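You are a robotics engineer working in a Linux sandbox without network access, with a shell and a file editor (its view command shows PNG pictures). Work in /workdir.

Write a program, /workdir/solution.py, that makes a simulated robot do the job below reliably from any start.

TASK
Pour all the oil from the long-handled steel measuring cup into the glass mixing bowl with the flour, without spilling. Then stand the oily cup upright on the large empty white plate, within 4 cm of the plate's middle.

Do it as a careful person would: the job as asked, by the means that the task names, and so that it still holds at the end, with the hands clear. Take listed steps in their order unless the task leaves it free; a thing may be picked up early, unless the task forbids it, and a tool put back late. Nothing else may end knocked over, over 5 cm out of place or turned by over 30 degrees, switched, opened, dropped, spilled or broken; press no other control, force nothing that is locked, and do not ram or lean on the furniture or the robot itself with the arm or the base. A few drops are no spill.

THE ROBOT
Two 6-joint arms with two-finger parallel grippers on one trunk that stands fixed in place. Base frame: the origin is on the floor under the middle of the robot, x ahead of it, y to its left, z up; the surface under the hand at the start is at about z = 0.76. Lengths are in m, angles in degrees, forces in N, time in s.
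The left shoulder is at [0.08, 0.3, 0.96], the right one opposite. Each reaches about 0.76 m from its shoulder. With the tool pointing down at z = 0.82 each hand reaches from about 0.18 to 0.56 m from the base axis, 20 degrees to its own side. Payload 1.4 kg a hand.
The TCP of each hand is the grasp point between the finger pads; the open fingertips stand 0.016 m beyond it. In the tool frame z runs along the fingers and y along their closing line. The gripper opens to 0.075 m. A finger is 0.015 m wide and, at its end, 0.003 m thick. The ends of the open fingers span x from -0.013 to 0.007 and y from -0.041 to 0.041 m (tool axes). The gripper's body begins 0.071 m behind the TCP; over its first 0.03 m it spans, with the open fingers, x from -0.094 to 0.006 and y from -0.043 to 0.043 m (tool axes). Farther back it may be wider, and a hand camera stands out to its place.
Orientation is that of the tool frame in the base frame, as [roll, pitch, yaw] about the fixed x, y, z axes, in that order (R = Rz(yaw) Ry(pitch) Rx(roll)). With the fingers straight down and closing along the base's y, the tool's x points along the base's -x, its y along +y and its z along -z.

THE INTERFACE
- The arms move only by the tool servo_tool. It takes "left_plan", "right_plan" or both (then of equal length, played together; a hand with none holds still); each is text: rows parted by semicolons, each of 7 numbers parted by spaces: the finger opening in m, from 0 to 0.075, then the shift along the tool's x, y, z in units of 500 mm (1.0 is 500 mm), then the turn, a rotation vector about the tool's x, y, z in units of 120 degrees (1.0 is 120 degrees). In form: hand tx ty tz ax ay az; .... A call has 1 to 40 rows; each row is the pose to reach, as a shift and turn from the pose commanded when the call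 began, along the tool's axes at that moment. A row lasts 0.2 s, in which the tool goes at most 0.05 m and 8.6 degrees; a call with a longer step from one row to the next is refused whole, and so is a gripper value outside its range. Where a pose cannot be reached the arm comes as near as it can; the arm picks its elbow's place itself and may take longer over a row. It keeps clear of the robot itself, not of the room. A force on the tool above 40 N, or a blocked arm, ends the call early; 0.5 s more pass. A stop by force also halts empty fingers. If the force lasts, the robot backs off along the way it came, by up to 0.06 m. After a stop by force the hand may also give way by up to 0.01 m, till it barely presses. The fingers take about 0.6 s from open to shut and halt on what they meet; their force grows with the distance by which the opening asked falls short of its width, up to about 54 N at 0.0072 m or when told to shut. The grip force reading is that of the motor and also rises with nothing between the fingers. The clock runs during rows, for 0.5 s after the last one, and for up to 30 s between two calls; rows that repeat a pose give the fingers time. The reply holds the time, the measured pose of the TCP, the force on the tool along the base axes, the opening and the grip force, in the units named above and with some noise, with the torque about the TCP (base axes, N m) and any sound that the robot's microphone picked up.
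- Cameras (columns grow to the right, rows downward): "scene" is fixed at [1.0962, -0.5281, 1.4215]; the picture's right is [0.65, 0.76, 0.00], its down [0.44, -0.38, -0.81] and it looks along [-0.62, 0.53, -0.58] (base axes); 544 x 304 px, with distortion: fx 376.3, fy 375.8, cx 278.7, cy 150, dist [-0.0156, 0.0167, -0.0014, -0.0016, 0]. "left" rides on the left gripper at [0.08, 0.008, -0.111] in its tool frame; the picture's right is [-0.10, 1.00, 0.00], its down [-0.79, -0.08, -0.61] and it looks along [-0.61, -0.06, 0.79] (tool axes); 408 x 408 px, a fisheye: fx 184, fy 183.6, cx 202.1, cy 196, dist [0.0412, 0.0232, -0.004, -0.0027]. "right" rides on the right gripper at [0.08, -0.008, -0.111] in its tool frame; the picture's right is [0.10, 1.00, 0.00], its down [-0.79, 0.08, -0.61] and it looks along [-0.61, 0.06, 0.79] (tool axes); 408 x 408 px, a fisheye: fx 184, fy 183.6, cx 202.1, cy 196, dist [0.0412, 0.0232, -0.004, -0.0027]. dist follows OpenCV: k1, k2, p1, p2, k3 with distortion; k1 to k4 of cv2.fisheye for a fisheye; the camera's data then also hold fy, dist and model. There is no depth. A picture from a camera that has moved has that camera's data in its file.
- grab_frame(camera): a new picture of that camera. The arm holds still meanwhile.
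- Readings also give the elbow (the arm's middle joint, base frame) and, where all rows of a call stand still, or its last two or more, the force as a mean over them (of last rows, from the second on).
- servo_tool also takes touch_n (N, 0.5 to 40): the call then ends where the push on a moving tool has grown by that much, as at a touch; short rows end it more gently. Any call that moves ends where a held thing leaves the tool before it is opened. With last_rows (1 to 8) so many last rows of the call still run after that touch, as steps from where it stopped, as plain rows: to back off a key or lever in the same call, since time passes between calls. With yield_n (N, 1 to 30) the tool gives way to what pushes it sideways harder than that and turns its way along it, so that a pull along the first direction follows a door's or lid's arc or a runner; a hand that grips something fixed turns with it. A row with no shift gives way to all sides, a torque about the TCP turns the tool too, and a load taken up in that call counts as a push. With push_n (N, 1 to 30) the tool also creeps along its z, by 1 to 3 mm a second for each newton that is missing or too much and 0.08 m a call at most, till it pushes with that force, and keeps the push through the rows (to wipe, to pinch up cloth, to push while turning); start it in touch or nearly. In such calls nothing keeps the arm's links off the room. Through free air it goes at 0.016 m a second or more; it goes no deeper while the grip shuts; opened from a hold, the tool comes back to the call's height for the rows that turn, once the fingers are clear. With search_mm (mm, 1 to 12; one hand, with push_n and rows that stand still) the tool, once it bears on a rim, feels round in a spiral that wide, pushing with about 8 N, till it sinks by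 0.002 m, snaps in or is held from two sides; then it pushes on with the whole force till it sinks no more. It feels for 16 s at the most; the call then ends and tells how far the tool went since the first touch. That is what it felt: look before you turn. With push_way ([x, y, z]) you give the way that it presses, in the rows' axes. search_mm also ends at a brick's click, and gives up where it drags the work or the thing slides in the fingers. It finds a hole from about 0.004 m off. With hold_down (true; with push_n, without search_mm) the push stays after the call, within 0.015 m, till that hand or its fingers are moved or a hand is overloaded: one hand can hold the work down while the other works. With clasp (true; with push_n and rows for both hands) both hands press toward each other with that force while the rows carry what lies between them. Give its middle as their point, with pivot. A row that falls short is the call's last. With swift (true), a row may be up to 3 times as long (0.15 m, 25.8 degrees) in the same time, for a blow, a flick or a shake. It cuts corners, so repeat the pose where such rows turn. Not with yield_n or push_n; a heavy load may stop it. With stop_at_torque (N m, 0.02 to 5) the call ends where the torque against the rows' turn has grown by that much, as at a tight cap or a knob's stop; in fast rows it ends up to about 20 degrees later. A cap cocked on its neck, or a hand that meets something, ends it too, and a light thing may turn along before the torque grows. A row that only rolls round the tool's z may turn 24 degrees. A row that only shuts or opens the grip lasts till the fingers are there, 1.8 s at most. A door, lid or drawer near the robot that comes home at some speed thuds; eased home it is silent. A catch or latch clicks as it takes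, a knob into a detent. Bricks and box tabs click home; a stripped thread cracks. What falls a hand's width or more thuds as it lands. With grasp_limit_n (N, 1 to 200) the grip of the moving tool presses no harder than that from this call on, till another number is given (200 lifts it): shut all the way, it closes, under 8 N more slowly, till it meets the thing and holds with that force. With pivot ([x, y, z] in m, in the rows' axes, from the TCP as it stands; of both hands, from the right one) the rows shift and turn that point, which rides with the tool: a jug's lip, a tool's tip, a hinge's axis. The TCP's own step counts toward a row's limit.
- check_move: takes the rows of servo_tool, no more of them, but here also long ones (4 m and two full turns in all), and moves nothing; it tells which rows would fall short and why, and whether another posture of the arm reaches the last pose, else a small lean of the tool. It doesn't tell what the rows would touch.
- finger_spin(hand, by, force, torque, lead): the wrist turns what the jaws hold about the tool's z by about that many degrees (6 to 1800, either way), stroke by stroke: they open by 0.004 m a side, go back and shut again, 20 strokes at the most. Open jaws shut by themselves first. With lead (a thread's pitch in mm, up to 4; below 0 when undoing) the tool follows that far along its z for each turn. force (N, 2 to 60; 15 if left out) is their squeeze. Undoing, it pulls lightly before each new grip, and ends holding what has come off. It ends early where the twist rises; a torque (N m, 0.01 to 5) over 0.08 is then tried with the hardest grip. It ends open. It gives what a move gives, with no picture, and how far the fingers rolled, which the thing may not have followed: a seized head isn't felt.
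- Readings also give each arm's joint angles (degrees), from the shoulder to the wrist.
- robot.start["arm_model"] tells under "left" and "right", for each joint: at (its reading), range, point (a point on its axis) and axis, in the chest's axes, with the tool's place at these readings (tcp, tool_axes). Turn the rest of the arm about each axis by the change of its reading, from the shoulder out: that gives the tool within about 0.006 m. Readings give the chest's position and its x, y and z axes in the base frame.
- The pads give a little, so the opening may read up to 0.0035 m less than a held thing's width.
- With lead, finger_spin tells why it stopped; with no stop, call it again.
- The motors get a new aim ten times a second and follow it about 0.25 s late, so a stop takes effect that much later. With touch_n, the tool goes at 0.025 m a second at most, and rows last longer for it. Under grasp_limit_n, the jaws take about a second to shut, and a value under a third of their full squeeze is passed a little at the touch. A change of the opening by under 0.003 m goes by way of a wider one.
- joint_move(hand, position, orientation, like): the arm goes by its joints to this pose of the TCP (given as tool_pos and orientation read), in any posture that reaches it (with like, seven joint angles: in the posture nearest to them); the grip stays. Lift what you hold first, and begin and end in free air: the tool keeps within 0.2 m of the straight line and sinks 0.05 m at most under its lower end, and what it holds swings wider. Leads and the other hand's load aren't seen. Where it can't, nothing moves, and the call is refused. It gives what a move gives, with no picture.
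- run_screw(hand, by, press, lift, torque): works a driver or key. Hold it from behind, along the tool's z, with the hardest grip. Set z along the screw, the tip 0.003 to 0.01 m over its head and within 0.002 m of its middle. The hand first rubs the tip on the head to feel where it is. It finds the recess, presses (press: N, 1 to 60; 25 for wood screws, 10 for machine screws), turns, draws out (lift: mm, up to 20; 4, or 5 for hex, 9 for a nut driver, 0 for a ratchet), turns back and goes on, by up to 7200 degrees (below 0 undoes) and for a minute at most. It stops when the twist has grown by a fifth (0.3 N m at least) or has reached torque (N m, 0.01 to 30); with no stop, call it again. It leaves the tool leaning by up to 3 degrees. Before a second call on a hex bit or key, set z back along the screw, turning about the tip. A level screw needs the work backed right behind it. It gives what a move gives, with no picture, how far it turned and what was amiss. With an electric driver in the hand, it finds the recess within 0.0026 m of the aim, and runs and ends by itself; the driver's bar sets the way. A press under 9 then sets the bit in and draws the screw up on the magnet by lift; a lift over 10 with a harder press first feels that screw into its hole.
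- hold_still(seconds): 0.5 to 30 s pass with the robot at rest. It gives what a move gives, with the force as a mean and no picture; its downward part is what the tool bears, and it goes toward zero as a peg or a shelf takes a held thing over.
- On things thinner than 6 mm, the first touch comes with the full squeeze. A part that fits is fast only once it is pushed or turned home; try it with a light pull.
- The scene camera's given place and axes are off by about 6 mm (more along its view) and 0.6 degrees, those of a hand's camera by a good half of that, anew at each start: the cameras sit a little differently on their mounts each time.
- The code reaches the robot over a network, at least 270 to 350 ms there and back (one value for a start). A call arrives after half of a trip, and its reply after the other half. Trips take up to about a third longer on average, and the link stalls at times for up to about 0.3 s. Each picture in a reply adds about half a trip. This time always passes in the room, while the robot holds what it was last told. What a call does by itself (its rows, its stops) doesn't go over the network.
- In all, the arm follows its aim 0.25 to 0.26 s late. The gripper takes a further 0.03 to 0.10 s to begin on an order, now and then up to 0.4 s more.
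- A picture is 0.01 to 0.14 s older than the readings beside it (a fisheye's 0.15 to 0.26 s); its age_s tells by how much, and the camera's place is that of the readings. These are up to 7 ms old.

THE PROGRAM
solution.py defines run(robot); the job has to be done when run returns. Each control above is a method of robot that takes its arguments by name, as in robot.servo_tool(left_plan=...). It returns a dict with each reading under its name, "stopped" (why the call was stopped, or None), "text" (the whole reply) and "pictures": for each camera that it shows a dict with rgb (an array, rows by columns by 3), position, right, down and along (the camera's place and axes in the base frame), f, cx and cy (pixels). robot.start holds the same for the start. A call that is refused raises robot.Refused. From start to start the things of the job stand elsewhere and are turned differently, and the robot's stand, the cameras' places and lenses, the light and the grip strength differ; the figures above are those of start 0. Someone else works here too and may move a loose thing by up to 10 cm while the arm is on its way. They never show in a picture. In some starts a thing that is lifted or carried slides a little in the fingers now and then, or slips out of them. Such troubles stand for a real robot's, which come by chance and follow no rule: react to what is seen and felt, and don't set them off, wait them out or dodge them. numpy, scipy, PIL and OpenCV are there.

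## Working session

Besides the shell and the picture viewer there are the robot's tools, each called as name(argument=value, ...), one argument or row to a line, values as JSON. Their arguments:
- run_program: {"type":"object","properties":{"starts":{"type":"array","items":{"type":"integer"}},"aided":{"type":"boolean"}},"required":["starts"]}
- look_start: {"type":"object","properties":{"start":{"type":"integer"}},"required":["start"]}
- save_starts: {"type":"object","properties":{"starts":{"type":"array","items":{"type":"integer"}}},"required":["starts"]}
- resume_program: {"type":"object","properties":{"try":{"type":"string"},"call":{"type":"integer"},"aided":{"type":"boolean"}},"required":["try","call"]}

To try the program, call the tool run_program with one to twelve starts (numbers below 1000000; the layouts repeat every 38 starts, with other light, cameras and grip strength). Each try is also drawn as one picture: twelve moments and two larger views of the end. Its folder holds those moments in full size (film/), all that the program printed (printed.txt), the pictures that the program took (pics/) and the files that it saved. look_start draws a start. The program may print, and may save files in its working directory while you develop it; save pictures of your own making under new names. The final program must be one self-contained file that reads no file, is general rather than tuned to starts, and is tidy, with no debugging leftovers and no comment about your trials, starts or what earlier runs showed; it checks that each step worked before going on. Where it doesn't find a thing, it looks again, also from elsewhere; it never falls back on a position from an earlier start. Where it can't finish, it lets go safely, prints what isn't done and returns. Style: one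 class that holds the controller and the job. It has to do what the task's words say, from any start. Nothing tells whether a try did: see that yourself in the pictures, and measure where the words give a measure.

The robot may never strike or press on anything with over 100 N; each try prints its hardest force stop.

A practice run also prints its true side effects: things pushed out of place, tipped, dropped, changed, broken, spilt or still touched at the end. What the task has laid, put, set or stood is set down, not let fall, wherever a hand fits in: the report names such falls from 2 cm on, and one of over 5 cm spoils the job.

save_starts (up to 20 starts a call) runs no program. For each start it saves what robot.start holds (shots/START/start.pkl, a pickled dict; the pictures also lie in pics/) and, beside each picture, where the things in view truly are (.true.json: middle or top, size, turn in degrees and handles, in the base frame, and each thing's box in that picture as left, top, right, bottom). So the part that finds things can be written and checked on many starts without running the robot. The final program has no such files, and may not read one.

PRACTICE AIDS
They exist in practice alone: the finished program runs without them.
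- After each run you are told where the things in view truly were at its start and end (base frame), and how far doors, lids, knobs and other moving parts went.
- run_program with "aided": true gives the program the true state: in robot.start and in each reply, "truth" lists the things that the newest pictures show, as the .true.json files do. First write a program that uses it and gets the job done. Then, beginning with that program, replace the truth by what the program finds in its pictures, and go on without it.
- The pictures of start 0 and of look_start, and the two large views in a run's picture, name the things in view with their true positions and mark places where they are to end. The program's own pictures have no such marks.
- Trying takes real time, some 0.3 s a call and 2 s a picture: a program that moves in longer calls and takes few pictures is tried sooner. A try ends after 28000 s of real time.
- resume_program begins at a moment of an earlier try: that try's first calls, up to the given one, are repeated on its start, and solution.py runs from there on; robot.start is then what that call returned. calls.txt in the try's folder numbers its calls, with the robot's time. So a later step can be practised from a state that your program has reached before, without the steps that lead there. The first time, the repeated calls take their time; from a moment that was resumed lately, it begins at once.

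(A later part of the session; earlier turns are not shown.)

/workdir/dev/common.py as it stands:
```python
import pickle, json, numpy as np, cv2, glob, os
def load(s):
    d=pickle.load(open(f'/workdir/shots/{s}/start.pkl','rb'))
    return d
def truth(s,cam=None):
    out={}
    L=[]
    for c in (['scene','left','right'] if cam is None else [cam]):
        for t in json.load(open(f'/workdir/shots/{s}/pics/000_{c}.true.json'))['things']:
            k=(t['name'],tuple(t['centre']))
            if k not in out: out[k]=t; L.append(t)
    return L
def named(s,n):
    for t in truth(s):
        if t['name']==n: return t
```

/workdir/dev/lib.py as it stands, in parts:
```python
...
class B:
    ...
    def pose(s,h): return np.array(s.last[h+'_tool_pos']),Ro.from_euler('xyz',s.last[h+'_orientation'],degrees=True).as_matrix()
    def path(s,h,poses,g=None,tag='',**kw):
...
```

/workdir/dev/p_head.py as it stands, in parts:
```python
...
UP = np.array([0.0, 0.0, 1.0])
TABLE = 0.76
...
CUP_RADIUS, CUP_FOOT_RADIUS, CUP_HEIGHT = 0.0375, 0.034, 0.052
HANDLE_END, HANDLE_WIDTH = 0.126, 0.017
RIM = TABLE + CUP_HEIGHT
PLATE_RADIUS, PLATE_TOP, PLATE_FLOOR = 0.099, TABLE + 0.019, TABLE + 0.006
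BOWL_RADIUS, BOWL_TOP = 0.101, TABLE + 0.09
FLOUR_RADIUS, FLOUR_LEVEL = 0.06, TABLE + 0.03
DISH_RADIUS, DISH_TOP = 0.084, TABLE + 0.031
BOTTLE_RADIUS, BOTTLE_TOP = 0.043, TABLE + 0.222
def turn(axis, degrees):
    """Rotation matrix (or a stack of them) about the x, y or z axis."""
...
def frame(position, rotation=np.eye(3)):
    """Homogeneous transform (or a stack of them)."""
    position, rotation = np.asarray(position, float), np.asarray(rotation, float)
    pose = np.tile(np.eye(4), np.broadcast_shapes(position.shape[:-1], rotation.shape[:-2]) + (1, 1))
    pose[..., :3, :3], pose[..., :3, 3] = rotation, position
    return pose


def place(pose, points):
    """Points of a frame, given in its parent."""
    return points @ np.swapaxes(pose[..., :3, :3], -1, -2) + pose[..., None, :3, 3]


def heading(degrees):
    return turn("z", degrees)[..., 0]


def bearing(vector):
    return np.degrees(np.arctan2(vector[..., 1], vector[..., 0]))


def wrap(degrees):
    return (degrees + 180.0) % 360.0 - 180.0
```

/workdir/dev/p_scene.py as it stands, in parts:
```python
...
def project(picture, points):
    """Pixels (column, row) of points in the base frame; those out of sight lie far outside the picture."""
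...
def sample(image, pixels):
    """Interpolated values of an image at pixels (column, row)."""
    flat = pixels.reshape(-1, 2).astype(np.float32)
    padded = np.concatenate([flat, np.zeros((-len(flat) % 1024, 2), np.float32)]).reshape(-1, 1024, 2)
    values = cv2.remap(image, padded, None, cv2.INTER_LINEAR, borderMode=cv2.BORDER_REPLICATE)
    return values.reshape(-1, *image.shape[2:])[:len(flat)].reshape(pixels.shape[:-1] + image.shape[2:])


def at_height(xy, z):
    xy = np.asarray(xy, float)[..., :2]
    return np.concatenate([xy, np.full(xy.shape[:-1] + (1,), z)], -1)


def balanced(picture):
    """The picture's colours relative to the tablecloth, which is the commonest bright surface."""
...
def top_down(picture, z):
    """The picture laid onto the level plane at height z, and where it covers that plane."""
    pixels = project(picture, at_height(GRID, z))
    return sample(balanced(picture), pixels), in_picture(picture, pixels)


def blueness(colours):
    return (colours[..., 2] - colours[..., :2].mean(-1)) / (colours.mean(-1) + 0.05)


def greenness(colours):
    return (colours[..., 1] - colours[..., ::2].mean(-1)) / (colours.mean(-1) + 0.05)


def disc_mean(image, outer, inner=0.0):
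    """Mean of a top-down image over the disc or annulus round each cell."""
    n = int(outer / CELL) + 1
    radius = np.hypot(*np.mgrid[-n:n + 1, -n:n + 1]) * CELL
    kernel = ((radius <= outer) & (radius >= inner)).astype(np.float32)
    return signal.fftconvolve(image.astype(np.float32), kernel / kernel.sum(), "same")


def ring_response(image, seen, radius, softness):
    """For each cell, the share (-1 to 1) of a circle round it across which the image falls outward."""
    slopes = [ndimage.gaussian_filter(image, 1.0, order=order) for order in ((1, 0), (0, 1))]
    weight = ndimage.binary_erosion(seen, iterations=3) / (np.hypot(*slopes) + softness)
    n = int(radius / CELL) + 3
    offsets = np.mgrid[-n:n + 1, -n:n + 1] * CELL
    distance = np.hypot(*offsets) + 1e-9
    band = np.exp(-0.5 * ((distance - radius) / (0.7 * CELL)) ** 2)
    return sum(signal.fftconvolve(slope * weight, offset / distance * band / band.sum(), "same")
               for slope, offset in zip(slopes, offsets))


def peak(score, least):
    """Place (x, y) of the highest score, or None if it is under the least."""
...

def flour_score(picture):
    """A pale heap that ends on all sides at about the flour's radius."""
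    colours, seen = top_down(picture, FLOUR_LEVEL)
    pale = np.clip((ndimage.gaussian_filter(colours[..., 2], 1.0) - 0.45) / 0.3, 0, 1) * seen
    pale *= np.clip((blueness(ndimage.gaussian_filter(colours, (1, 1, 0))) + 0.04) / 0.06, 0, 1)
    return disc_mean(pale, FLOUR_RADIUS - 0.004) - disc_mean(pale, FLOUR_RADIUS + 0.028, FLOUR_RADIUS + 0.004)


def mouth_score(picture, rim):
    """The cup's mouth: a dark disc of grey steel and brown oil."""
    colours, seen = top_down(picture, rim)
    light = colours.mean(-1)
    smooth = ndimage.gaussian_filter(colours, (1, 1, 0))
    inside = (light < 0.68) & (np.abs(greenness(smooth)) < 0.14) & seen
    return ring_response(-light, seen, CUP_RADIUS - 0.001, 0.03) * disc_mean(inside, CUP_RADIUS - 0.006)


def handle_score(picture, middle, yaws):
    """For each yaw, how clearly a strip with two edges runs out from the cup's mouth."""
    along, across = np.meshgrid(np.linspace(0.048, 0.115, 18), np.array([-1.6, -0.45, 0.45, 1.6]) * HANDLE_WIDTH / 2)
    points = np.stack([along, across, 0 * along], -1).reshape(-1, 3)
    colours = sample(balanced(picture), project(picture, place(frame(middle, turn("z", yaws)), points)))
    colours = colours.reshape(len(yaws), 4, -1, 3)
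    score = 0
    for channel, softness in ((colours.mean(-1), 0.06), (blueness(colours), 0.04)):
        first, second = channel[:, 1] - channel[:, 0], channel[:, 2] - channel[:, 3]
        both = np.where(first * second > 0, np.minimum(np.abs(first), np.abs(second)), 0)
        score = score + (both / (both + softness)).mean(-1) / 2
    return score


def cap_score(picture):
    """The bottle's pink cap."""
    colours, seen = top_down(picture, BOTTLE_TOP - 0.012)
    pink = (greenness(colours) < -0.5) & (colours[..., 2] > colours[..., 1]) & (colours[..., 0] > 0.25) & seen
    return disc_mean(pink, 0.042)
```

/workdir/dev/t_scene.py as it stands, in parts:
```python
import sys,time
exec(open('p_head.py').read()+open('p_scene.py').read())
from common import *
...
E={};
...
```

View /workdir/out/a.png

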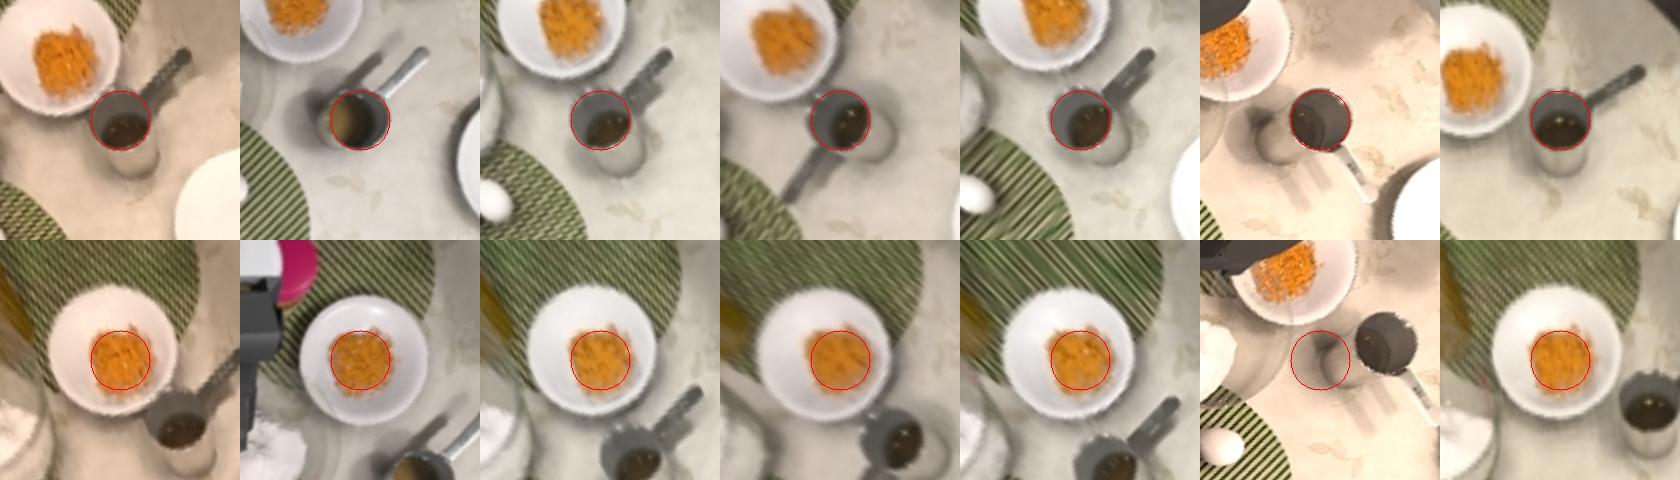

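save_starts(
  starts=[40,41,42,43,44,45,46,47,48,49,50,51,52,53,54,55,56,57,58,59],
)

```text
shots/40: start.pkl, pics/000_scene.true.json, pics/000_right.true.json, pics/000_left.true.json
shots/41: start.pkl, pics/000_scene.true.json, pics/000_right.true.json, pics/000_left.true.json
shots/42: start.pkl, pics/000_scene.true.json, pics/000_right.true.json, pics/000_left.true.json
shots/43: start.pkl, pics/000_scene.true.json, pics/000_right.true.json, pics/000_left.true.json
shots/44: start.pkl, pics/000_scene.true.json, pics/000_right.true.json, pics/000_left.true.json
shots/45: start.pkl, pics/000_scene.true.json, pics/000_right.true.json, pics/000_left.true.json
shots/46: start.pkl, pics/000_scene.true.json, pics/000_right.true.json, pics/000_left.true.json
shots/47: start.pkl, pics/000_scene.true.json, pics/000_right.true.json, pics/000_left.true.json
shots/48: start.pkl, pics/000_scene.true.json, pics/000_right.true.json, pics/000_left.true.json
shots/49: start.pkl, pics/000_scene.true.json, pics/000_right.true.json, pics/000_left.true.json
shots/50: start.pkl, pics/000_scene.true.json, pics/000_right.true.json, pics/000_left.true.json
shots/51: start.pkl, pics/000_scene.true.json, pics/000_right.true.json, pics/000_left.true.json
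shots/52: start.pkl, pics/000_scene.true.json, pics/000_right.true.json, pics/000_left.true.json
shots/53: start.pkl, pics/000_scene.true.json, pics/000_right.true.json, pics/000_left.true.json
shots/54: start.pkl, pics/000_scene.true.json, pics/000_right.true.json, pics/000_left.true.json
shots/55: start.pkl, pics/000_scene.true.json, pics/000_right.true.json, pics/000_left.true.json
shots/56: start.pkl, pics/000_scene.true.json, pics/000_right.true.json, pics/000_left.true.json
shots/57: start.pkl, pics/000_scene.true.json, pics/000_right.true.json, pics/000_left.true.json
shots/58: start.pkl, pics/000_scene.true.json, pics/000_right.true.json, pics/000_left.true.json
shots/59: start.pkl, pics/000_scene.true.json, pics/000_right.true.json, pics/000_left.true.json
```

save_starts(
  starts=[60,61,62,63,64,65,66,67,68,69,70,71,72,73,74,75,76,77,81,87],
)

```text
shots/60: start.pkl, pics/000_scene.true.json, pics/000_right.true.json, pics/000_left.true.json
shots/61: start.pkl, pics/000_scene.true.json, pics/000_right.true.json, pics/000_left.true.json
shots/62: start.pkl, pics/000_scene.true.json, pics/000_right.true.json, pics/000_left.true.json
shots/63: start.pkl, pics/000_scene.true.json, pics/000_right.true.json, pics/000_left.true.json
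shots/64: start.pkl, pics/000_scene.true.json, pics/000_right.true.json, pics/000_left.true.json
shots/65: start.pkl, pics/000_scene.true.json, pics/000_right.true.json, pics/000_left.true.json
shots/66: start.pkl, pics/000_scene.true.json, pics/000_right.true.json, pics/000_left.true.json
shots/67: start.pkl, pics/000_scene.true.json, pics/000_right.true.json, pics/000_left.true.json
shots/68: start.pkl, pics/000_scene.true.json, pics/000_right.true.json, pics/000_left.true.json
shots/69: start.pkl, pics/000_scene.true.json, pics/000_right.true.json, pics/000_left.true.json
shots/70: start.pkl, pics/000_scene.true.json, pics/000_right.true.json, pics/000_left.true.json
shots/71: start.pkl, pics/000_scene.true.json, pics/000_right.true.json, pics/000_left.true.json
shots/72: start.pkl, pics/000_scene.true.json, pics/000_right.true.json, pics/000_left.true.json
shots/73: start.pkl, pics/000_scene.true.json, pics/000_right.true.json, pics/000_left.true.json
shots/74: start.pkl, pics/000_scene.true.json, pics/000_right.true.json, pics/000_left.true.json
shots/75: start.pkl, pics/000_scene.true.json, pics/000_right.true.json, pics/000_left.true.json
shots/76: start.pkl, pics/000_scene.true.json, pics/000_right.true.json, pics/000_left.true.json
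shots/77: start.pkl, pics/000_scene.true.json, pics/000_right.true.json, pics/000_left.true.json
shots/81: start.pkl, pics/000_scene.true.json, pics/000_right.true.json, pics/000_left.true.json
shots/87: start.pkl, pics/000_scene.true.json, pics/000_right.true.json, pics/000_left.true.json
```

save_starts(
  starts=[88,94,99,104,108,109,110,111,113,114,115,119,125,126,132,137,142,148,151,153],
)

```text
shots/88: start.pkl, pics/000_scene.true.json, pics/000_right.true.json, pics/000_left.true.json
shots/94: start.pkl, pics/000_scene.true.json, pics/000_right.true.json, pics/000_left.true.json
shots/99: start.pkl, pics/000_scene.true.json, pics/000_right.true.json, pics/000_left.true.json
shots/104: start.pkl, pics/000_scene.true.json, pics/000_right.true.json, pics/000_left.true.json
shots/108: start.pkl, pics/000_scene.true.json, pics/000_right.true.json, pics/000_left.true.json
shots/109: start.pkl, pics/000_scene.true.json, pics/000_right.true.json, pics/000_left.true.json
shots/110: start.pkl, pics/000_scene.true.json, pics/000_right.true.json, pics/000_left.true.json
shots/111: start.pkl, pics/000_scene.true.json, pics/000_right.true.json, pics/000_left.true.json
shots/113: start.pkl, pics/000_scene.true.json, pics/000_right.true.json, pics/000_left.true.json
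shots/114: start.pkl, pics/000_scene.true.json, pics/000_right.true.json, pics/000_left.true.json
shots/115: start.pkl, pics/000_scene.true.json, pics/000_right.true.json, pics/000_left.true.json
shots/119: start.pkl, pics/000_scene.true.json, pics/000_right.true.json, pics/000_left.true.json
shots/125: start.pkl, pics/000_scene.true.json, pics/000_right.true.json, pics/000_left.true.json
shots/126: start.pkl, pics/000_scene.true.json, pics/000_right.true.json, pics/000_left.true.json
shots/132: start.pkl, pics/000_scene.true.json, pics/000_right.true.json, pics/000_left.true.json
shots/137: start.pkl, pics/000_scene.true.json, pics/000_right.true.json, pics/000_left.true.json
shots/142: start.pkl, pics/000_scene.true.json, pics/000_right.true.json, pics/000_left.true.json
shots/148: start.pkl, pics/000_scene.true.json, pics/000_right.true.json, pics/000_left.true.json
shots/151: start.pkl, pics/000_scene.true.json, pics/000_right.true.json, pics/000_left.true.json
shots/153: start.pkl, pics/000_scene.true.json, pics/000_right.true.json, pics/000_left.true.json
```

```bash
cd /workdir/dev; python3 - <<'E'
s=open('p_scene.py').read()
a=s.index('def handle_score'); b=s.index('def cap_score')
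s=s[:a]+'''def handle_score(picture, middle, yaws):
    """For each yaw, how clearly a steel strip with two straight edges and a tip runs out from the cup's mouth."""
    step = 0.002
    along, across = np.meshgrid(np.arange(0.046, 0.138, step), np.arange(-10, 11) * step, indexing="ij")
    points = np.stack([along, across, 0 * along], -1).reshape(-1, 3)
    colours = sample(balanced(picture), project(picture, place(frame(middle, turn("z", yaws)), points)))
    colours = colours.reshape(len(yaws), *along.shape, 3)
    shaft, tip = along[:, 0] < HANDLE_END - 0.008, np.abs(along[:, 0] - HANDLE_END) < 0.006
    sides, end = 0, 0
    for channel, softness in ((colours.mean(-1), 0.02), (blueness(colours), 0.012)):
        lengthwise, crosswise = np.gradient(ndimage.gaussian_filter(channel, (0, 1.0, 0.5)), axis=(1, 2))
        size = np.hypot(2 * lengthwise, crosswise) + softness
        sides = sides + (crosswise / size)[:, shaft].mean(1) ** 2
        end = end + (2 * lengthwise / size)[:, tip, 8:13].mean(2) ** 2
    first, second = np.sqrt(sides[:, 5:8].max(1)), np.sqrt(sides[:, 13:16].max(1))
    steel = np.clip(0.5 + blueness(colours[:, shaft, 8:13]) / 0.06, 0, 1).mean((1, 2))
    return (first + second + np.minimum(first, second) + np.sqrt(end.max(1)) + steel) / 5


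'''+s[b:]
s=s.replace("inside = (light < 0.68) & (np.abs","inside = (colours.max(-1) < 0.68) & (np.abs")
open('p_scene.py','w').write(s)
E
python3 t_scene.py
```

```text
1.0057353973388672
plate mean [ 0.6 -1.1] sd [9.  8.3] max [30.9 30.1] rel sd [9.  8.3] [30.9 30.1]
   lowest [(99, 0.59, 0.35), (153, 0.72, 0.39), (48, 0.77, 0.34), (31, 0.77, 0.35), (0, 0.78, 0.34)] rival [(99, 0.59, 0.35), (153, 0.72, 0.39), (39, 0.82, 0.4), (31, 0.77, 0.35), (72, 0.87, 0.45)]
   worst [(40, [31.0, -0.0]), (55, [3.0, -30.0]), (39, [-18.0, -22.0]), (153, [25.0, -1.0]), (14, [23.0, -9.0])]
dish mean [ 4.3 -0.1] sd [10.3  8.8] max [44.  25.2] rel sd [3.6 4.4] [13.1 12.7]
   lowest [(153, 0.28, 0.13), (12, 0.55, 0.07), (69, 0.7, 0.24), (57, 0.81, 0.14), (99, 0.83, 0.14)] rival [(153, 0.28, 0.13), (69, 0.7, 0.24), (12, 0.55, 0.07), (110, 0.88, 0.25), (119, 0.85, 0.22)]
   worst [(110, [21.0, 12.0]), (40, [44.0, 5.0]), (57, [-16.0, -10.0]), (62, [20.0, 4.0]), (21, [21.0, 1.0])]
flour mean [6.3 0.9] sd [26.5 45.1] max [236.2 437. ] rel sd [24.1 43.6] [224.  427.3]
   lowest [(99, 0.54, 0.48), (153, 0.62, 0.56), (57, 0.71, 0.48), (59, 0.71, 0.55), (48, 0.72, 0.45)] rival [(4, 0.74, 0.7), (153, 0.62, 0.56), (99, 0.54, 0.48), (77, 0.84, 0.72), (14, 0.91, 0.78)]
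   worst [(99, [-236.0, -437.0]), (153, [-8.0, -7.0]), (110, [28.0, 22.0]), (40, [52.0, 14.0]), (4, [8.0, 23.0])]
cap mean [0.7 0.2] sd [12.9 10.7] max [45.2 40.9] rel sd [8.3 8.5] [26.  35.3]
   lowest [(12, 0.03, 0.02), (15, 0.27, 0.09), (4, 0.39, 0.12), (153, 0.6, 0.14), (23, 0.69, 0.18)] rival [(12, 0.03, 0.02), (15, 0.27, 0.09), (4, 0.39, 0.12), (153, 0.6, 0.14), (58, 0.98, 0.51)]
   worst [(12, [-17.0, -41.0]), (39, [0.0, 0.0]), (41, [-36.0, -6.0]), (153, [0.0, 0.0]), (110, [24.0, 17.0])]
cup mean [ 2.4 -0.3] sd [9.3 8. ] max [40.1 24.3] rel sd [2.9 2.7] [10.   6.5]
   lowest [(110, 0.56, 0.31), (3, 0.6, 0.32), (58, 0.61, 0.31), (148, 0.61, 0.34), (126, 0.62, 0.3)] rival [(153, 0.65, 0.46), (110, 0.56, 0.31), (69, 0.65, 0.4), (1, 0.68, 0.42), (48, 0.67, 0.41)]
   worst [(110, [18.0, 8.0]), (40, [40.0, 3.0]), (126, [7.0, 11.0]), (0, [-4.0, 14.0]), (58, [8.0, 8.0])]
yaw mean [3.4 0. ] sd [24.8  0. ] max [177.   0.] rel sd [24.8  0. ] [177.   0.]
   lowest [(62, 0.59, 0.44), (16, 0.59, 0.51), (74, 0.67, 0.55), (34, 0.68, 0.58), (36, 0.68, 0.54)] rival [(40, 0.7, 0.65), (31, 0.79, 0.73), (3, 0.76, 0.7), (16, 0.59, 0.51), (34, 0.68, 0.58)]
   worst [(31, [177.0, 0.0]), (69, [177.0, 0.0]), (44, [-2.0, 0.0]), (39, [-2.0, 0.0]), (104, [2.0, 0.0])]
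```

```bash
cd /workdir/dev; cat > t_v.py <<'E'
exec(open('p_head.py').read()+open('p_scene.py').read())
from common import *
r1=[];r2=[]
def crop(p,xy,z):
    g=np.linspace(-.15,.15,272);G=np.stack(np.meshgrid(g,g,indexing='ij'),-1)+xy
    im=sample(p['rgb'],project(p,at_height(G,z))).copy(); return im
for s in (31,69,40,62,16,74):
    p=load(s)['pictures']['scene']; sc=mouth_score(p,RIM); xy=peak(sc,0); r1.append(crop(p,xy,RIM))
cv2.imwrite('../out/a.png',np.vstack([np.hstack(r1),np.hstack([load(s)['pictures']['scene']['rgb'] for s in (99,153,69)])])[:,:,::-1])
E
python3 t_v.py
```

```text
(no output)
```

View /workdir/out/a.png

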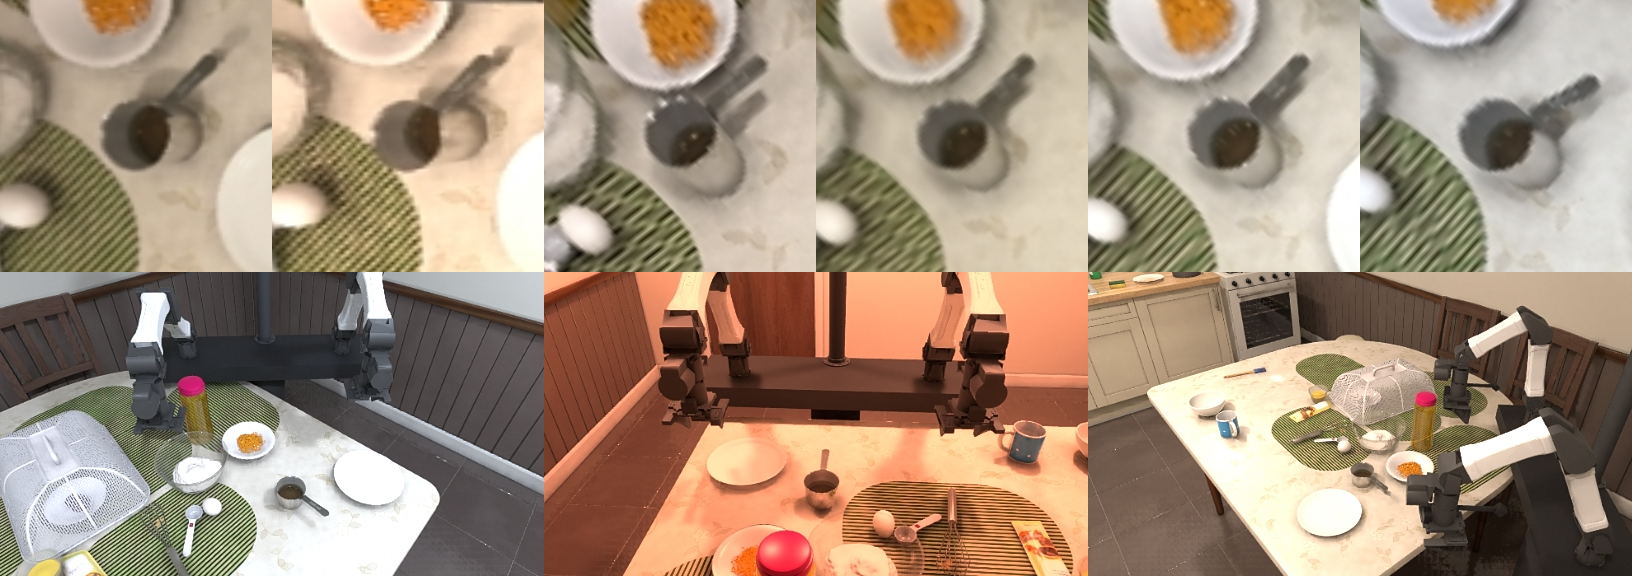

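```bash
cd /workdir/dev; python3 - <<'E'
s=open('p_scene.py').read()
a=s.index('def flour_score'); b=s.index('def mouth_score')
s=s[:a]+'''def flour_score(picture):
    """A pale round heap that ends on all sides at about the flour's radius, inside the haze of the glass."""
    colours, seen = top_down(picture, FLOUR_LEVEL)
    smooth = ndimage.gaussian_filter(colours, (1.3, 1.3, 0))
    pale = np.clip((smooth[..., 2] - 0.45) / 0.3, 0, 1) * np.clip((blueness(smooth) + 0.05) / 0.06, 0, 1)
    heap = seen_mean(pale, seen, FLOUR_RADIUS - 0.004)
    around = seen_mean(pale, seen, FLOUR_RADIUS + 0.028, FLOUR_RADIUS + 0.004)
    outline = np.max([ring_response(smooth[..., 2], seen, FLOUR_RADIUS + more, 0.03) for more in (-0.005, 0, 0.005)], 0)
    outline /= np.maximum(disc_mean(seen, FLOUR_RADIUS + 0.008, FLOUR_RADIUS), 0.6)
    return (heap * (1 + outline) - around) / 1.5 * (disc_mean(seen, FLOUR_RADIUS) > 0.45)


'''+s[b:]
s=s.replace('''def ring_response''','''def seen_mean(image, seen, outer, inner=0.0):
    """The same mean, over the cells in sight only."""
    return disc_mean(image * seen, outer, inner) / np.maximum(disc_mean(seen, outer, inner), 0.2)


def ring_response''')
s=s.replace('''    return (first + second + np.minimum(first, second) + np.sqrt(end.max(1)) + steel) / 5
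''','''    mat = np.clip((greenness(colours[:, shaft, 8:13].mean(2)) - 0.04) / 0.08, 0, 1).mean(1)
    return (first + second + np.minimum(first, second) + np.sqrt(end.max(1)) + 1.5 * steel) / 5.5 * (1 - mat)
''')
s=s.replace(", inside the haze of the glass","")
open('p_scene.py','w').write(s)
E
cat >> t_scene.py <<'E'
for n,z in (('flour',FLOUR_LEVEL),('dish',DISH_TOP),('cup',RIM),('cap',BOTTLE_TOP)):
    A=[];b=[]
    for r,pl in zip(E[n],E['plate']):
        s=int(r[4]); 
        if s%38==1 or np.hypot(r[0]-pl[0],r[1]-pl[1])>30: continue
        c=load(s)['pictures']['scene']['position']; T=np.array(named(s,{'flour':'glass mixing bowl','dish':'plate','cup':'measuring cup','cap':'oil bottle'}[n])['centre'])
        d=(T[:2]-c[:2])/(c[2]-z)
        A+=[[d[0],1,0],[d[1],0,1]]; b+=[r[0],r[1]]
    print(n,np.linalg.lstsq(np.array(A),np.array(b),rcond=None)[0])
E
python3 t_scene.py | grep -A2 -E "^(flour|yaw)|^[a-z]* \["; python3 -c "
from common import *
for p in sorted(glob.glob('../shots/*')):
    s=int(os.path.basename(p)); T={t['name']:t for t in truth(s,'scene')}
    for n in ('measuring cup','glass mixing bowl','side plate'):
        b=T[n]['box'] if n in T else None
        if b is None or min(b[0],b[1],544-b[2],304-b[3])<-3: print(s,n,b)
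"
```

```text
flour mean [8.1 5.4] sd [30.6 10. ] max [278.8  30.8] rel sd [28.8  6.8] [271.   21.2]
   lowest [(99, 0.68, 0.52), (57, 0.76, 0.45), (4, 0.76, 0.74), (59, 0.8, 0.57), (56, 0.82, 0.45)] rival [(4, 0.76, 0.74), (9, 0.96, 0.94), (14, 1.03, 0.98), (18, 0.85, 0.77), (99, 0.68, 0.52)]
   worst [(4, [-279.0, 3.0]), (110, [29.0, 23.0]), (40, [53.0, 15.0]), (37, [20.0, 21.0]), (104, [26.0, -0.0])]
--
yaw mean [-0.1  0. ] sd [0.9 0. ] max [2. 0.] rel sd [0.9 0. ] [2. 0.]
   lowest [(69, 0.54, 0.4), (62, 0.55, 0.45), (16, 0.55, 0.42), (36, 0.64, 0.41), (74, 0.64, 0.4)] rival [(3, 0.7, 0.67), (34, 0.65, 0.56), (62, 0.55, 0.45), (110, 0.73, 0.62), (51, 0.68, 0.57)]
   worst [(44, [-2.0, 0.0]), (39, [-2.0, 0.0]), (104, [2.0, 0.0]), (75, [-2.0, 0.0]), (113, [-2.0, 0.0])]
flour [-6.8  7.1  2.4]
dish [-4.   0.7 -1.2]
cup [-0.6  1.9 -0.2]
cap [0.7 1.7 1.1]
153 glass mixing bowl [264, 237, 381, 308]
```

```bash
cd /workdir
cd dev; sed -i 's/FLOUR_RADIUS, FLOUR_LEVEL = 0.06, TABLE + 0.03/FLOUR_RADIUS, FLOUR_LEVEL = 0.06, TABLE + 0.024/' p_head.py
cat > p_arm.py <<'E'
# ---------------------------------------------------------------- the arms

SIDES = ("left", "right")
BASE = {"left": np.array([0.06, 0.3, 0.96]), "right": np.array([0.06, -0.3, 0.96])}
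SHOULDER_OUT, UPPER_ARM, FOREARM, WRIST = 0.02, 0.264, 0.2522, 0.074
FOREARM_RISE = 13.76
TCP_FROM_WRIST = np.array([0.044, 0.0, 0.1663])
FINGERS_AHEAD = np.array([[0.0, 0.0, 1.0], [0.0, 1.0, 0.0], [-1.0, 0.0, 0.0]])
JOINT_LOW = np.array([-120.0, -88.0, -88.0, -88.0, -88.0, -118.0])
JOINT_HIGH = np.array([120.0, 118.0, 85.0, 88.0, 88.0, 118.0])

# Balls (x, y, z, radius) that cover the hand, in the tool's frame, and the cup, in its own.
FINGER_BALLS = np.array([[x, side * y, z, r] for side in (-1, 1) for x, y, z, r in
                         ((-0.003, 0.022, 0.008, 0.009), (-0.012, 0.026, -0.022, 0.018))])
PALM_BALLS = np.array([[x, side * y, z, r] for side in (-1, 1) for x, y, z, r in
                       ((-0.03, 0.03, -0.056, 0.028), (-0.018, 0.022, -0.086, 0.028), (-0.07, 0.022, -0.086, 0.028))]
                      + [[-0.044, 0, -0.125, 0.036], [0.035, 0, -0.115, 0.012], [0.085, 0, -0.117, 0.017]])
HAND_BALLS = np.vstack([FINGER_BALLS, PALM_BALLS])
HANDLE_BALLS = np.array([[x, 0, 0, 0.009] for x in np.linspace(0.046, HANDLE_END - 0.007, 6)])
CUP_BALLS = np.vstack([[[*(radius * heading(angle)[:2]), z, 0.002] for angle in range(0, 360, 45) for radius, z in
                        ((CUP_RADIUS, 0.0), (CUP_FOOT_RADIUS, 0.002 - CUP_HEIGHT))], HANDLE_BALLS])


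def aim(yaw, tilt):
    """Tool orientation with the fingers leaning from straight down toward a yaw and closing level."""
    return turn("z", yaw) @ turn("y", 90.0 - np.asarray(tilt)) @ FINGERS_AHEAD


def joints_for(side, pose):
    """Joint angles for a tool pose, elbow up, and how much farther (m) the arm could stretch."""
    wrist = pose[..., :3, 3] - pose[..., :3, :3] @ TCP_FROM_WRIST - BASE[side]
    swing = bearing(wrist)
    hand = turn("z", -swing) @ pose[..., :3, :3] @ FINGERS_AHEAD.T
    pitch = np.arctan2(-hand[..., 2, 0], hand[..., 0, 0])
    yaw = np.degrees(np.arcsin(np.clip(hand[..., 1, 0], -1, 1)))
    roll = np.degrees(np.arctan2(-hand[..., 1, 2], hand[..., 1, 1]))
    out = np.hypot(wrist[..., 0], wrist[..., 1]) - SHOULDER_OUT - WRIST * np.cos(pitch)
    rise = wrist[..., 2] + WRIST * np.sin(pitch)
    span = np.hypot(out, rise)
    at_shoulder = np.arccos(np.clip((UPPER_ARM ** 2 + span ** 2 - FOREARM ** 2) / (2 * UPPER_ARM * span), -1, 1))
    at_elbow = np.arccos(np.clip((UPPER_ARM ** 2 + FOREARM ** 2 - span ** 2) / (2 * UPPER_ARM * FOREARM), -1, 1))
    shoulder = 90 - np.degrees(np.arctan2(rise, out) + at_shoulder)
    elbow = 90 + FOREARM_RISE - np.degrees(at_elbow)
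    joints = np.stack([swing, shoulder, elbow, np.degrees(pitch) - shoulder - elbow, yaw, roll], -1)
    return joints, UPPER_ARM + FOREARM - span


def arm_at(side, joints):
    """Tool pose at these joint angles, and the places of the shoulder, the elbow and the two wrist joints."""
    swing, shoulder, elbow, pitch, yaw, roll = np.moveaxis(joints, -1, 0)
    plane = turn("z", swing)
    points = [BASE[side] + SHOULDER_OUT * plane[..., 0]]
    for length, dip in ((UPPER_ARM, shoulder - 90), (FOREARM, shoulder + elbow - FOREARM_RISE),
                        (WRIST, shoulder + elbow + pitch)):
        points.append(points[-1] + length * (plane @ turn("y", dip))[..., 0])
    rotation = plane @ turn("y", shoulder + elbow + pitch) @ turn("z", yaw) @ turn("x", roll) @ FINGERS_AHEAD
    return frame(points[-1] + rotation @ TCP_FROM_WRIST, rotation), np.stack(points, -2)


def link_balls(side, joints, per_link):
    """Middles and radii of balls along the arm's links."""
    points = arm_at(side, joints)[1]
    shares = np.linspace(0, 1, per_link + 1)[1:, None]
    middles = [points[..., k, None, :] * (1 - shares) + points[..., k + 1, None, :] * shares for k in range(3)]
    return np.concatenate(middles, -2), np.repeat([0.04, 0.04, 0.05], per_link)


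def gap(middles, radii, posts):
    """Least distance from balls to upright cylinders (x, y, radius, top)."""
    least = np.inf
    for x, y, radius, top in posts:
        beside, above = np.hypot(middles[..., 0] - x, middles[..., 1] - y) - radius, middles[..., 2] - top
        distance = np.where((beside > 0) & (above > 0), np.hypot(beside, above), np.maximum(beside, above))
        least = np.minimum(least, (distance - radii).min(-1))
    return least


def ease(side, poses, posts, grip=None):
    """How comfortably the arm takes tool poses: under 0 it must not try, 1 is ample.

    The measure is the tightest of spare reach, spare joint travel and clearance from the posts and the table,
    for the arm, the hand and the cup if it is held in this grip.
    """
    joints, spare = joints_for(side, poses)
    travel = np.minimum(joints - JOINT_LOW, JOINT_HIGH - joints).min(-1)
    low = [post for post in posts if post[3] < RIM] + [(0.0, 0.0, 10.0, TABLE)]
    tall = [post for post in posts if post[3] >= RIM]
    parts = [link_balls(side, joints, 2), (place(poses, HAND_BALLS[:, :3]), HAND_BALLS[:, 3])]
    terms = [(spare - 0.004) / 0.03, (travel - 5) / 12] + [(gap(*part, low) - 0.008) / 0.025 for part in parts]
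    if grip is not None:
        parts.append((place(poses @ np.linalg.inv(grip), CUP_BALLS[:, :3]), CUP_BALLS[:, 3]))
    terms += [(gap(*part, [post]) - 0.005) / (0.06 if post[3] > BOWL_TOP else 0.012) for part in parts for post in tall]
    return np.minimum(np.min(np.broadcast_arrays(*terms), 0), 1.0)


def sweep(side, start, goal, lift=0.0, pull=0.0):
    """A path (as a function of its share, 0 to 1) that swings round the arm's base, bowed up and inward."""
    swings = [bearing(pose[:3, 3] - BASE[side]) for pose in (start, goal)]
    pivots = [frame(BASE[side], turn("z", swing)) for swing in swings]
    straight = line(*(np.linalg.inv(pivot) @ pose for pivot, pose in zip(pivots, (start, goal))))

    def path(shares):
        bow = frame(np.sin(np.pi * shares)[:, None] * [-pull, 0, lift])
        return frame(BASE[side], turn("z", swings[0] + shares * (swings[1] - swings[0]))) @ bow @ straight(shares)
    return path


def line(start, goal):
    """The straight path between two poses, as a function of its share."""
    twist = Rotation.from_matrix(goal[:3, :3] @ start[:3, :3].T).as_rotvec()

    def path(shares):
        return frame(start[:3, 3] + shares[:, None] * (goal[:3, 3] - start[:3, 3]),
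                     Rotation.from_rotvec(shares[:, None] * twist).as_matrix() @ start[:3, :3])
    return path


def shifted(pose, shift):
    return frame(shift) @ pose


# ---------------------------------------------------------------- ways to hold, pour and set down

TILTS = np.arange(26.0, 59.0, 4.0)
POUR_HEIGHT, POUR_ROLL = BOWL_TOP + 0.08, 108.0
CARRY_HEIGHT = POUR_HEIGHT + 0.005
PAST_MIDDLE = 0.02
LIFT_CLEAR = 0.035


def handle_grip(tilt):
    """Tool pose in the cup's frame that pinches the handle by its edges, coming from its end."""
    return frame([0.08, 0.0, -0.003], aim(180.0, tilt))


def rim_grip(yaw, tilt, hand):
    """Tool pose in the cup's frame that pinches its wall, to the tool's left (hand 1) or right (-1) of its middle."""
    return frame((CUP_RADIUS - 0.002) * heading(yaw + 90.0 * hand) - 0.004 * UP, aim(yaw, tilt))


def standing(xy, yaw, rim=RIM):
    """Pose of the upright cup."""
    return frame(at_height(xy, rim), turn("z", yaw))


def pick_ease(side, tool, posts, lift):
    """Ease of coming down to a tool pose and of lifting from it."""
    return np.minimum(ease(side, tool, posts), ease(side, shifted(tool, lift * UP), posts))


def best_pour(side, grip, bowl, posts):
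    """(ease, upright cup pose over the bowl, signed roll about the handle) of the best way to pour."""
    homeward = bearing(BASE[side][:2] - bowl)
    options = np.array(list(itertools.product(homeward + np.arange(-40, 41, 10), (-1, 1), (-8, 0),
                                              (-0.015, 0.0, 0.015, 0.03), (-0.02, 0.0, 0.02))))
    yaw, way, pitch, along, across = options.T
    aside = across + way * 0.012
    middle = at_height(bowl, POUR_HEIGHT) + along[:, None] * heading(yaw) + aside[:, None] * heading(yaw + 90)
    upright = frame(middle, turn("z", yaw) @ turn("y", -pitch))
    rolls = frame(np.zeros(3), turn("x", way[:, None] * np.linspace(0, POUR_ROLL, 5)))
    values = ease(side, upright[:, None] @ rolls @ grip, posts, grip).min(1)
    best = np.argmax(values - (np.hypot(along, across) / 0.06) ** 2 - np.abs(pitch) / 80)
    return values[best], upright[best], way[best] * POUR_ROLL


def best_stand(side, grip, plate, posts):
    """(ease, cup pose) of the best way to stand the cup on the plate, with cup and handle astride its middle."""
    aside = np.arange(-60, 61, 10)
    yaws = bearing(BASE[side][:2] - plate) + aside
    cups = standing(plate - PAST_MIDDLE * heading(yaws)[:, :2], yaws, PLATE_FLOOR + CUP_HEIGHT)
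    values = pick_ease(side, cups @ grip, posts, 0.07)
    best = np.argmax(values - np.abs(aside) / 600)
    return values[best], cups[best]


def handle_ease(side, cups, posts, afterwards):
    """For cup poses and each tilt, the ease of taking the handle and of all that follows in that grip."""
    tools = cups[..., None, :, :] @ handle_grip(TILTS)
    return np.minimum(pick_ease(side, tools, posts, 0.07), afterwards)


def best_shift(side, cup, spots, worth, yaws, posts):
    """(score, rim grip, new cup pose) of the best way to set the cup down elsewhere by its rim.

    worth tells for each spot and each of the yaws how good a place that is.
    """
    cup_yaw = bearing(cup[:3, 0])
    outward = bearing(cup[:3, 3] - BASE[side]) - cup_yaw
    targets = standing(spots[:, None], yaws)
    bother = 1.5 * np.linalg.norm(spots - cup[:2, 3], axis=1)[:, None] + np.abs(wrap(yaws - cup_yaw)) / 600
    best = (-np.inf, None, None)
    for aside, tilt, hand in itertools.product(range(-70, 71, 10), TILTS[2::2], (-1, 1)):
        grip = rim_grip(outward + aside, tilt, hand)
        apart = np.linalg.norm(place(grip, HAND_BALLS[:, :3])[:, None] - HANDLE_BALLS[:, :3], axis=-1)
        if (apart - HAND_BALLS[:, 3:] - HANDLE_BALLS[:, 3]).min() < 0.012:
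            continue
        taking = pick_ease(side, cup @ grip, posts, LIFT_CLEAR + 0.015)
        if taking < 0:
            continue
        moving = np.minimum(taking, pick_ease(side, targets @ grip, posts, LIFT_CLEAR + 0.015))
        scores = np.where(moving < 0, -np.inf, np.minimum(worth, 0.7) + np.minimum(moving, 0.5) - bother - tilt / 200)
        choice = np.unravel_index(np.argmax(scores), scores.shape)
        if scores[choice] > best[0]:
            best = (scores[choice], grip, targets[choice])
    return best


E
cat > t_plan.py <<'E'
import time,sys
exec(open('p_head.py').read()+open('p_scene.py').read()+open('p_arm.py').read())
from common import *
np.set_printoptions(precision=2,suppress=True,linewidth=200)
d=load(7)
for h in SIDES:
    P=frame(d[h+'_tool_pos'],Rotation.from_euler('xyz',d[h+'_orientation'],degrees=True).as_matrix())@frame([0,0,0],turn('z',40)@turn('x',20))
    q,_=joints_for(h,P); assert np.abs(arm_at(h,q)[0]-P).max()<1e-6
for s in [int(a) for a in sys.argv[1:]] or range(38):
    t0=time.time()
    c=named(s,'measuring cup'); C=np.array(c['centre'])-.0435*heading(c['yaw']); cup=standing(C,c['yaw'])
    g=lambda n:np.array(named(s,n)['centre'][:2]) if named(s,n) else np.array([.9,.07])
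    bowl,plate=g('glass mixing bowl'),g('side plate')
    posts=[(*bowl,BOWL_RADIUS,BOWL_TOP),(*plate,PLATE_RADIUS,PLATE_TOP),(*g('plate'),DISH_RADIUS,DISH_TOP),(*g('oil bottle'),BOTTLE_RADIUS,BOTTLE_TOP)]
    aft={};out=f'{s}'
    for h in SIDES:
        po=[best_pour(h,handle_grip(t),bowl,posts) for t in TILTS]; st=[best_stand(h,handle_grip(t),plate,posts) for t in TILTS]
        aft[h]=np.minimum([p[0] for p in po],[p[0] for p in st]); v=handle_ease(h,cup,posts,aft[h]); k=np.argmax(aft[h]) if v.max()<0 else v.argmax()
        if aft[h].max()>0: out+=f' | {h} v {v.max():.2f} tilt {TILTS[k]:.0f} pour {po[k][0]:.2f} off {(po[k][1][:2,3]-bowl)*100} yaw {bearing(po[k][1][:3,0]):.0f} p {po[k][1][2,0]:.1f} {po[k][2]:.0f} st {st[k][0]:.2f}'
    for it in range(3):
        if max(handle_ease(h,cup,posts,aft[h]).max() for h in SIDES)>0.1: break
        spots=cup[:2,3]+np.array([(x,y) for x in np.arange(-.12,.031,.03) for y in np.arange(-.09,.1,.03)])
        spots=spots[gap(at_height(spots,TABLE)[:,None],np.array([CUP_RADIUS+.02]),posts)>0]; yaws=np.arange(-180,180,10.)
        worth=np.max([handle_ease(h,standing(spots[:,None],yaws),posts,aft[h]).max(-1) for h in SIDES],0)
        b=max([(*best_shift(h,cup,spots,worth,yaws,posts),h) for h in SIDES],key=lambda b:b[0])
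        if b[1] is None: out+=' NO SHIFT'; break
        tool=cup@b[1]
        out+=f'\n     shift {b[3]} {b[0]:.2f} az {bearing(tool[:3,2]):.0f} tilt {np.degrees(np.arccos(-tool[2,2])):.0f} by {(b[2][:2,3]-cup[:2,3])*100} yaw {bearing(cup[:3,0]):.0f}->{bearing(b[2][:3,0]):.0f} take {pick_ease(b[3],tool,posts,.05):.2f} put {pick_ease(b[3],b[2]@b[1],posts,.05):.2f}'; cup=b[2]
        out+=f' then {max(handle_ease(h,cup,posts,aft[h]).max() for h in SIDES):.2f}'
    print(out,f'{time.time()-t0:.1f}s')
E
python3 t_plan.py 0 1 2 3 5 8 11 12 13 18 23 25 28 31 32 33 34 35 36 37
```

```text
Traceback (most recent call last):
  File "/workdir/dev/t_plan.py", line 8, in <module>
    q,_=joints_for(h,P); assert np.abs(arm_at(h,q)[0]-P).max()<1e-6
                                ^^^^^^^^^^^^^^^^^^^^^^^^^^^^^^^^^^^
AssertionError
```

```bash
cd /workdir/dev; sed -i 's/q,_=joints_for(h,P); assert np.abs(arm_at(h,q)\[0\]-P).max()<1e-6/q,sp=joints_for(h,P); print(q,sp,np.abs(arm_at(h,q)[0]-P).max())/' t_plan.py; python3 t_plan.py 0 1 2 3 5 8 11 12 13 18 23 25 28 31 32 33 34 35 36 37
```

```text
[  1.82  37.28 -10.43  76.38 -14.28  44.01] 0.08276569700479691 3.3306690738754696e-16
[  1.52  73.78 -76.24 105.67 -14.48  43.1 ] -0.0081781561499078 0.007849831967883025
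0 | left v -10.32 tilt 58 pour 0.28 off [-0.23  3.22] yaw 116 p -0.1 -108 st 0.69
     shift left -3.89 az -13 tilt 58 by [-12.   3.] yaw 16->60 take 0.17 put 0.52 then -3.51
     shift left 0.53 az -75 tilt 34 by [0. 0.] yaw 60->110 take 0.69 put 0.67 then 0.28 4.2s
1 | left v 0.45 tilt 54 pour 0.45 off [-0.6  -0.53] yaw 132 p 0.0 -108 st 0.67 | right v 0.56 tilt 58 pour 0.65 off [-3.15  0.71] yaw -171 p -0.1 -108 st 0.69 0.7s
2 | left v 0.49 tilt 58 pour 0.49 off [-1.59  2.66] yaw 106 p 0.0 -108 st 0.69 0.8s
3 | left v 0.49 tilt 58 pour 0.49 off [-1.59  2.66] yaw 106 p 0.0 -108 st 0.69 0.9s
5 | left v -8.03 tilt 58 pour 0.23 off [-0.03  3.23] yaw 112 p -0.1 -108 st 0.69 NO SHIFT 2.1s
8 | left v 0.41 tilt 58 pour 0.41 off [-1.77  2.55] yaw 110 p 0.0 -108 st 0.69 0.6s
11 | left v -6.43 tilt 58 pour 0.49 off [-1.59  2.66] yaw 106 p 0.0 -108 st 0.69
     shift left 0.58 az -45 tilt 42 by [-6.  3.] yaw 43->100 take 0.50 put 0.76 then 0.49 2.7s
12 | left v -5.67 tilt 58 pour 0.49 off [-1.59  2.66] yaw 106 p 0.0 -108 st 0.69
     shift left 0.66 az -17 tilt 34 by [-3.  3.] yaw 34->90 take 0.66 put 0.91 then 0.49 3.8s
13 | left v 0.49 tilt 58 pour 0.49 off [-1.59  2.66] yaw 106 p 0.0 -108 st 0.69 0.9s
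18 | left v -9.02 tilt 58 pour 0.41 off [-1.77  2.55] yaw 110 p 0.0 -108 st 0.69
     shift left -3.70 az -26 tilt 58 by [-12.   0.] yaw 44->70 take 0.35 put 0.06 then -3.25
     shift left 0.64 az -69 tilt 34 by [0. 0.] yaw 70->130 take 0.63 put 0.57 then 0.41 3.4s
23 | left v -7.80 tilt 58 pour 0.49 off [-1.59  2.66] yaw 106 p 0.0 -108 st 0.69
     shift left 0.33 az -62 tilt 58 by [-12.   6.] yaw 44->110 take 0.45 put 0.52 then 0.49 2.2s
25 | left v 0.23 tilt 58 pour 0.23 off [-0.03  3.23] yaw 112 p -0.1 -108 st 0.69 0.9s
28 | left v -7.84 tilt 58 pour 0.41 off [-1.77  2.55] yaw 110 p 0.0 -108 st 0.69
     shift left -0.01 az -55 tilt 58 by [-9.  9.] yaw 46->100 take 0.52 put 0.15 then 0.41 1.6s
31 | left v 0.28 tilt 58 pour 0.28 off [-0.23  3.22] yaw 116 p -0.1 -108 st 0.69 0.8s
32 | left v -7.36 tilt 58 pour 0.49 off [-1.59  2.66] yaw 106 p 0.0 -108 st 0.69
     shift left 0.46 az -58 tilt 50 by [-9.  9.] yaw 37->90 take 0.64 put 0.83 then 0.49 2.5s
33 | left v -8.08 tilt 58 pour 0.23 off [-0.03  3.23] yaw 112 p -0.1 -108 st 0.69
     shift right 0.29 az -29 tilt 42 by [-3.  3.] yaw 33->100 take 0.58 put 0.88 then 0.18 3.0s
34 | left v -8.95 tilt 58 pour 0.28 off [-0.23  3.22] yaw 116 p -0.1 -108 st 0.69
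     shift left 0.16 az 13 tilt 50 by [-12.   6.] yaw -33->-140 take 0.63 put 0.86 then 0.28 3.3s
35 | left v -7.30 tilt 58 pour 0.49 off [-1.59  2.66] yaw 106 p 0.0 -108 st 0.69
     shift left 0.45 az -64 tilt 50 by [-9.  6.] yaw 37->110 take 0.59 put 0.58 then 0.49 2.9s
36 | left v 0.49 tilt 58 pour 0.49 off [-1.59  2.66] yaw 106 p 0.0 -108 st 0.69 0.9s
37 | left v -3.11 tilt 58 pour 0.23 off [-0.03  3.23] yaw 112 p -0.1 -108 st 0.69
     shift right 0.11 az 34 tilt 58 by [0. 0.] yaw -145->170 take 0.25 put 0.35 then 0.23 2.4s
```

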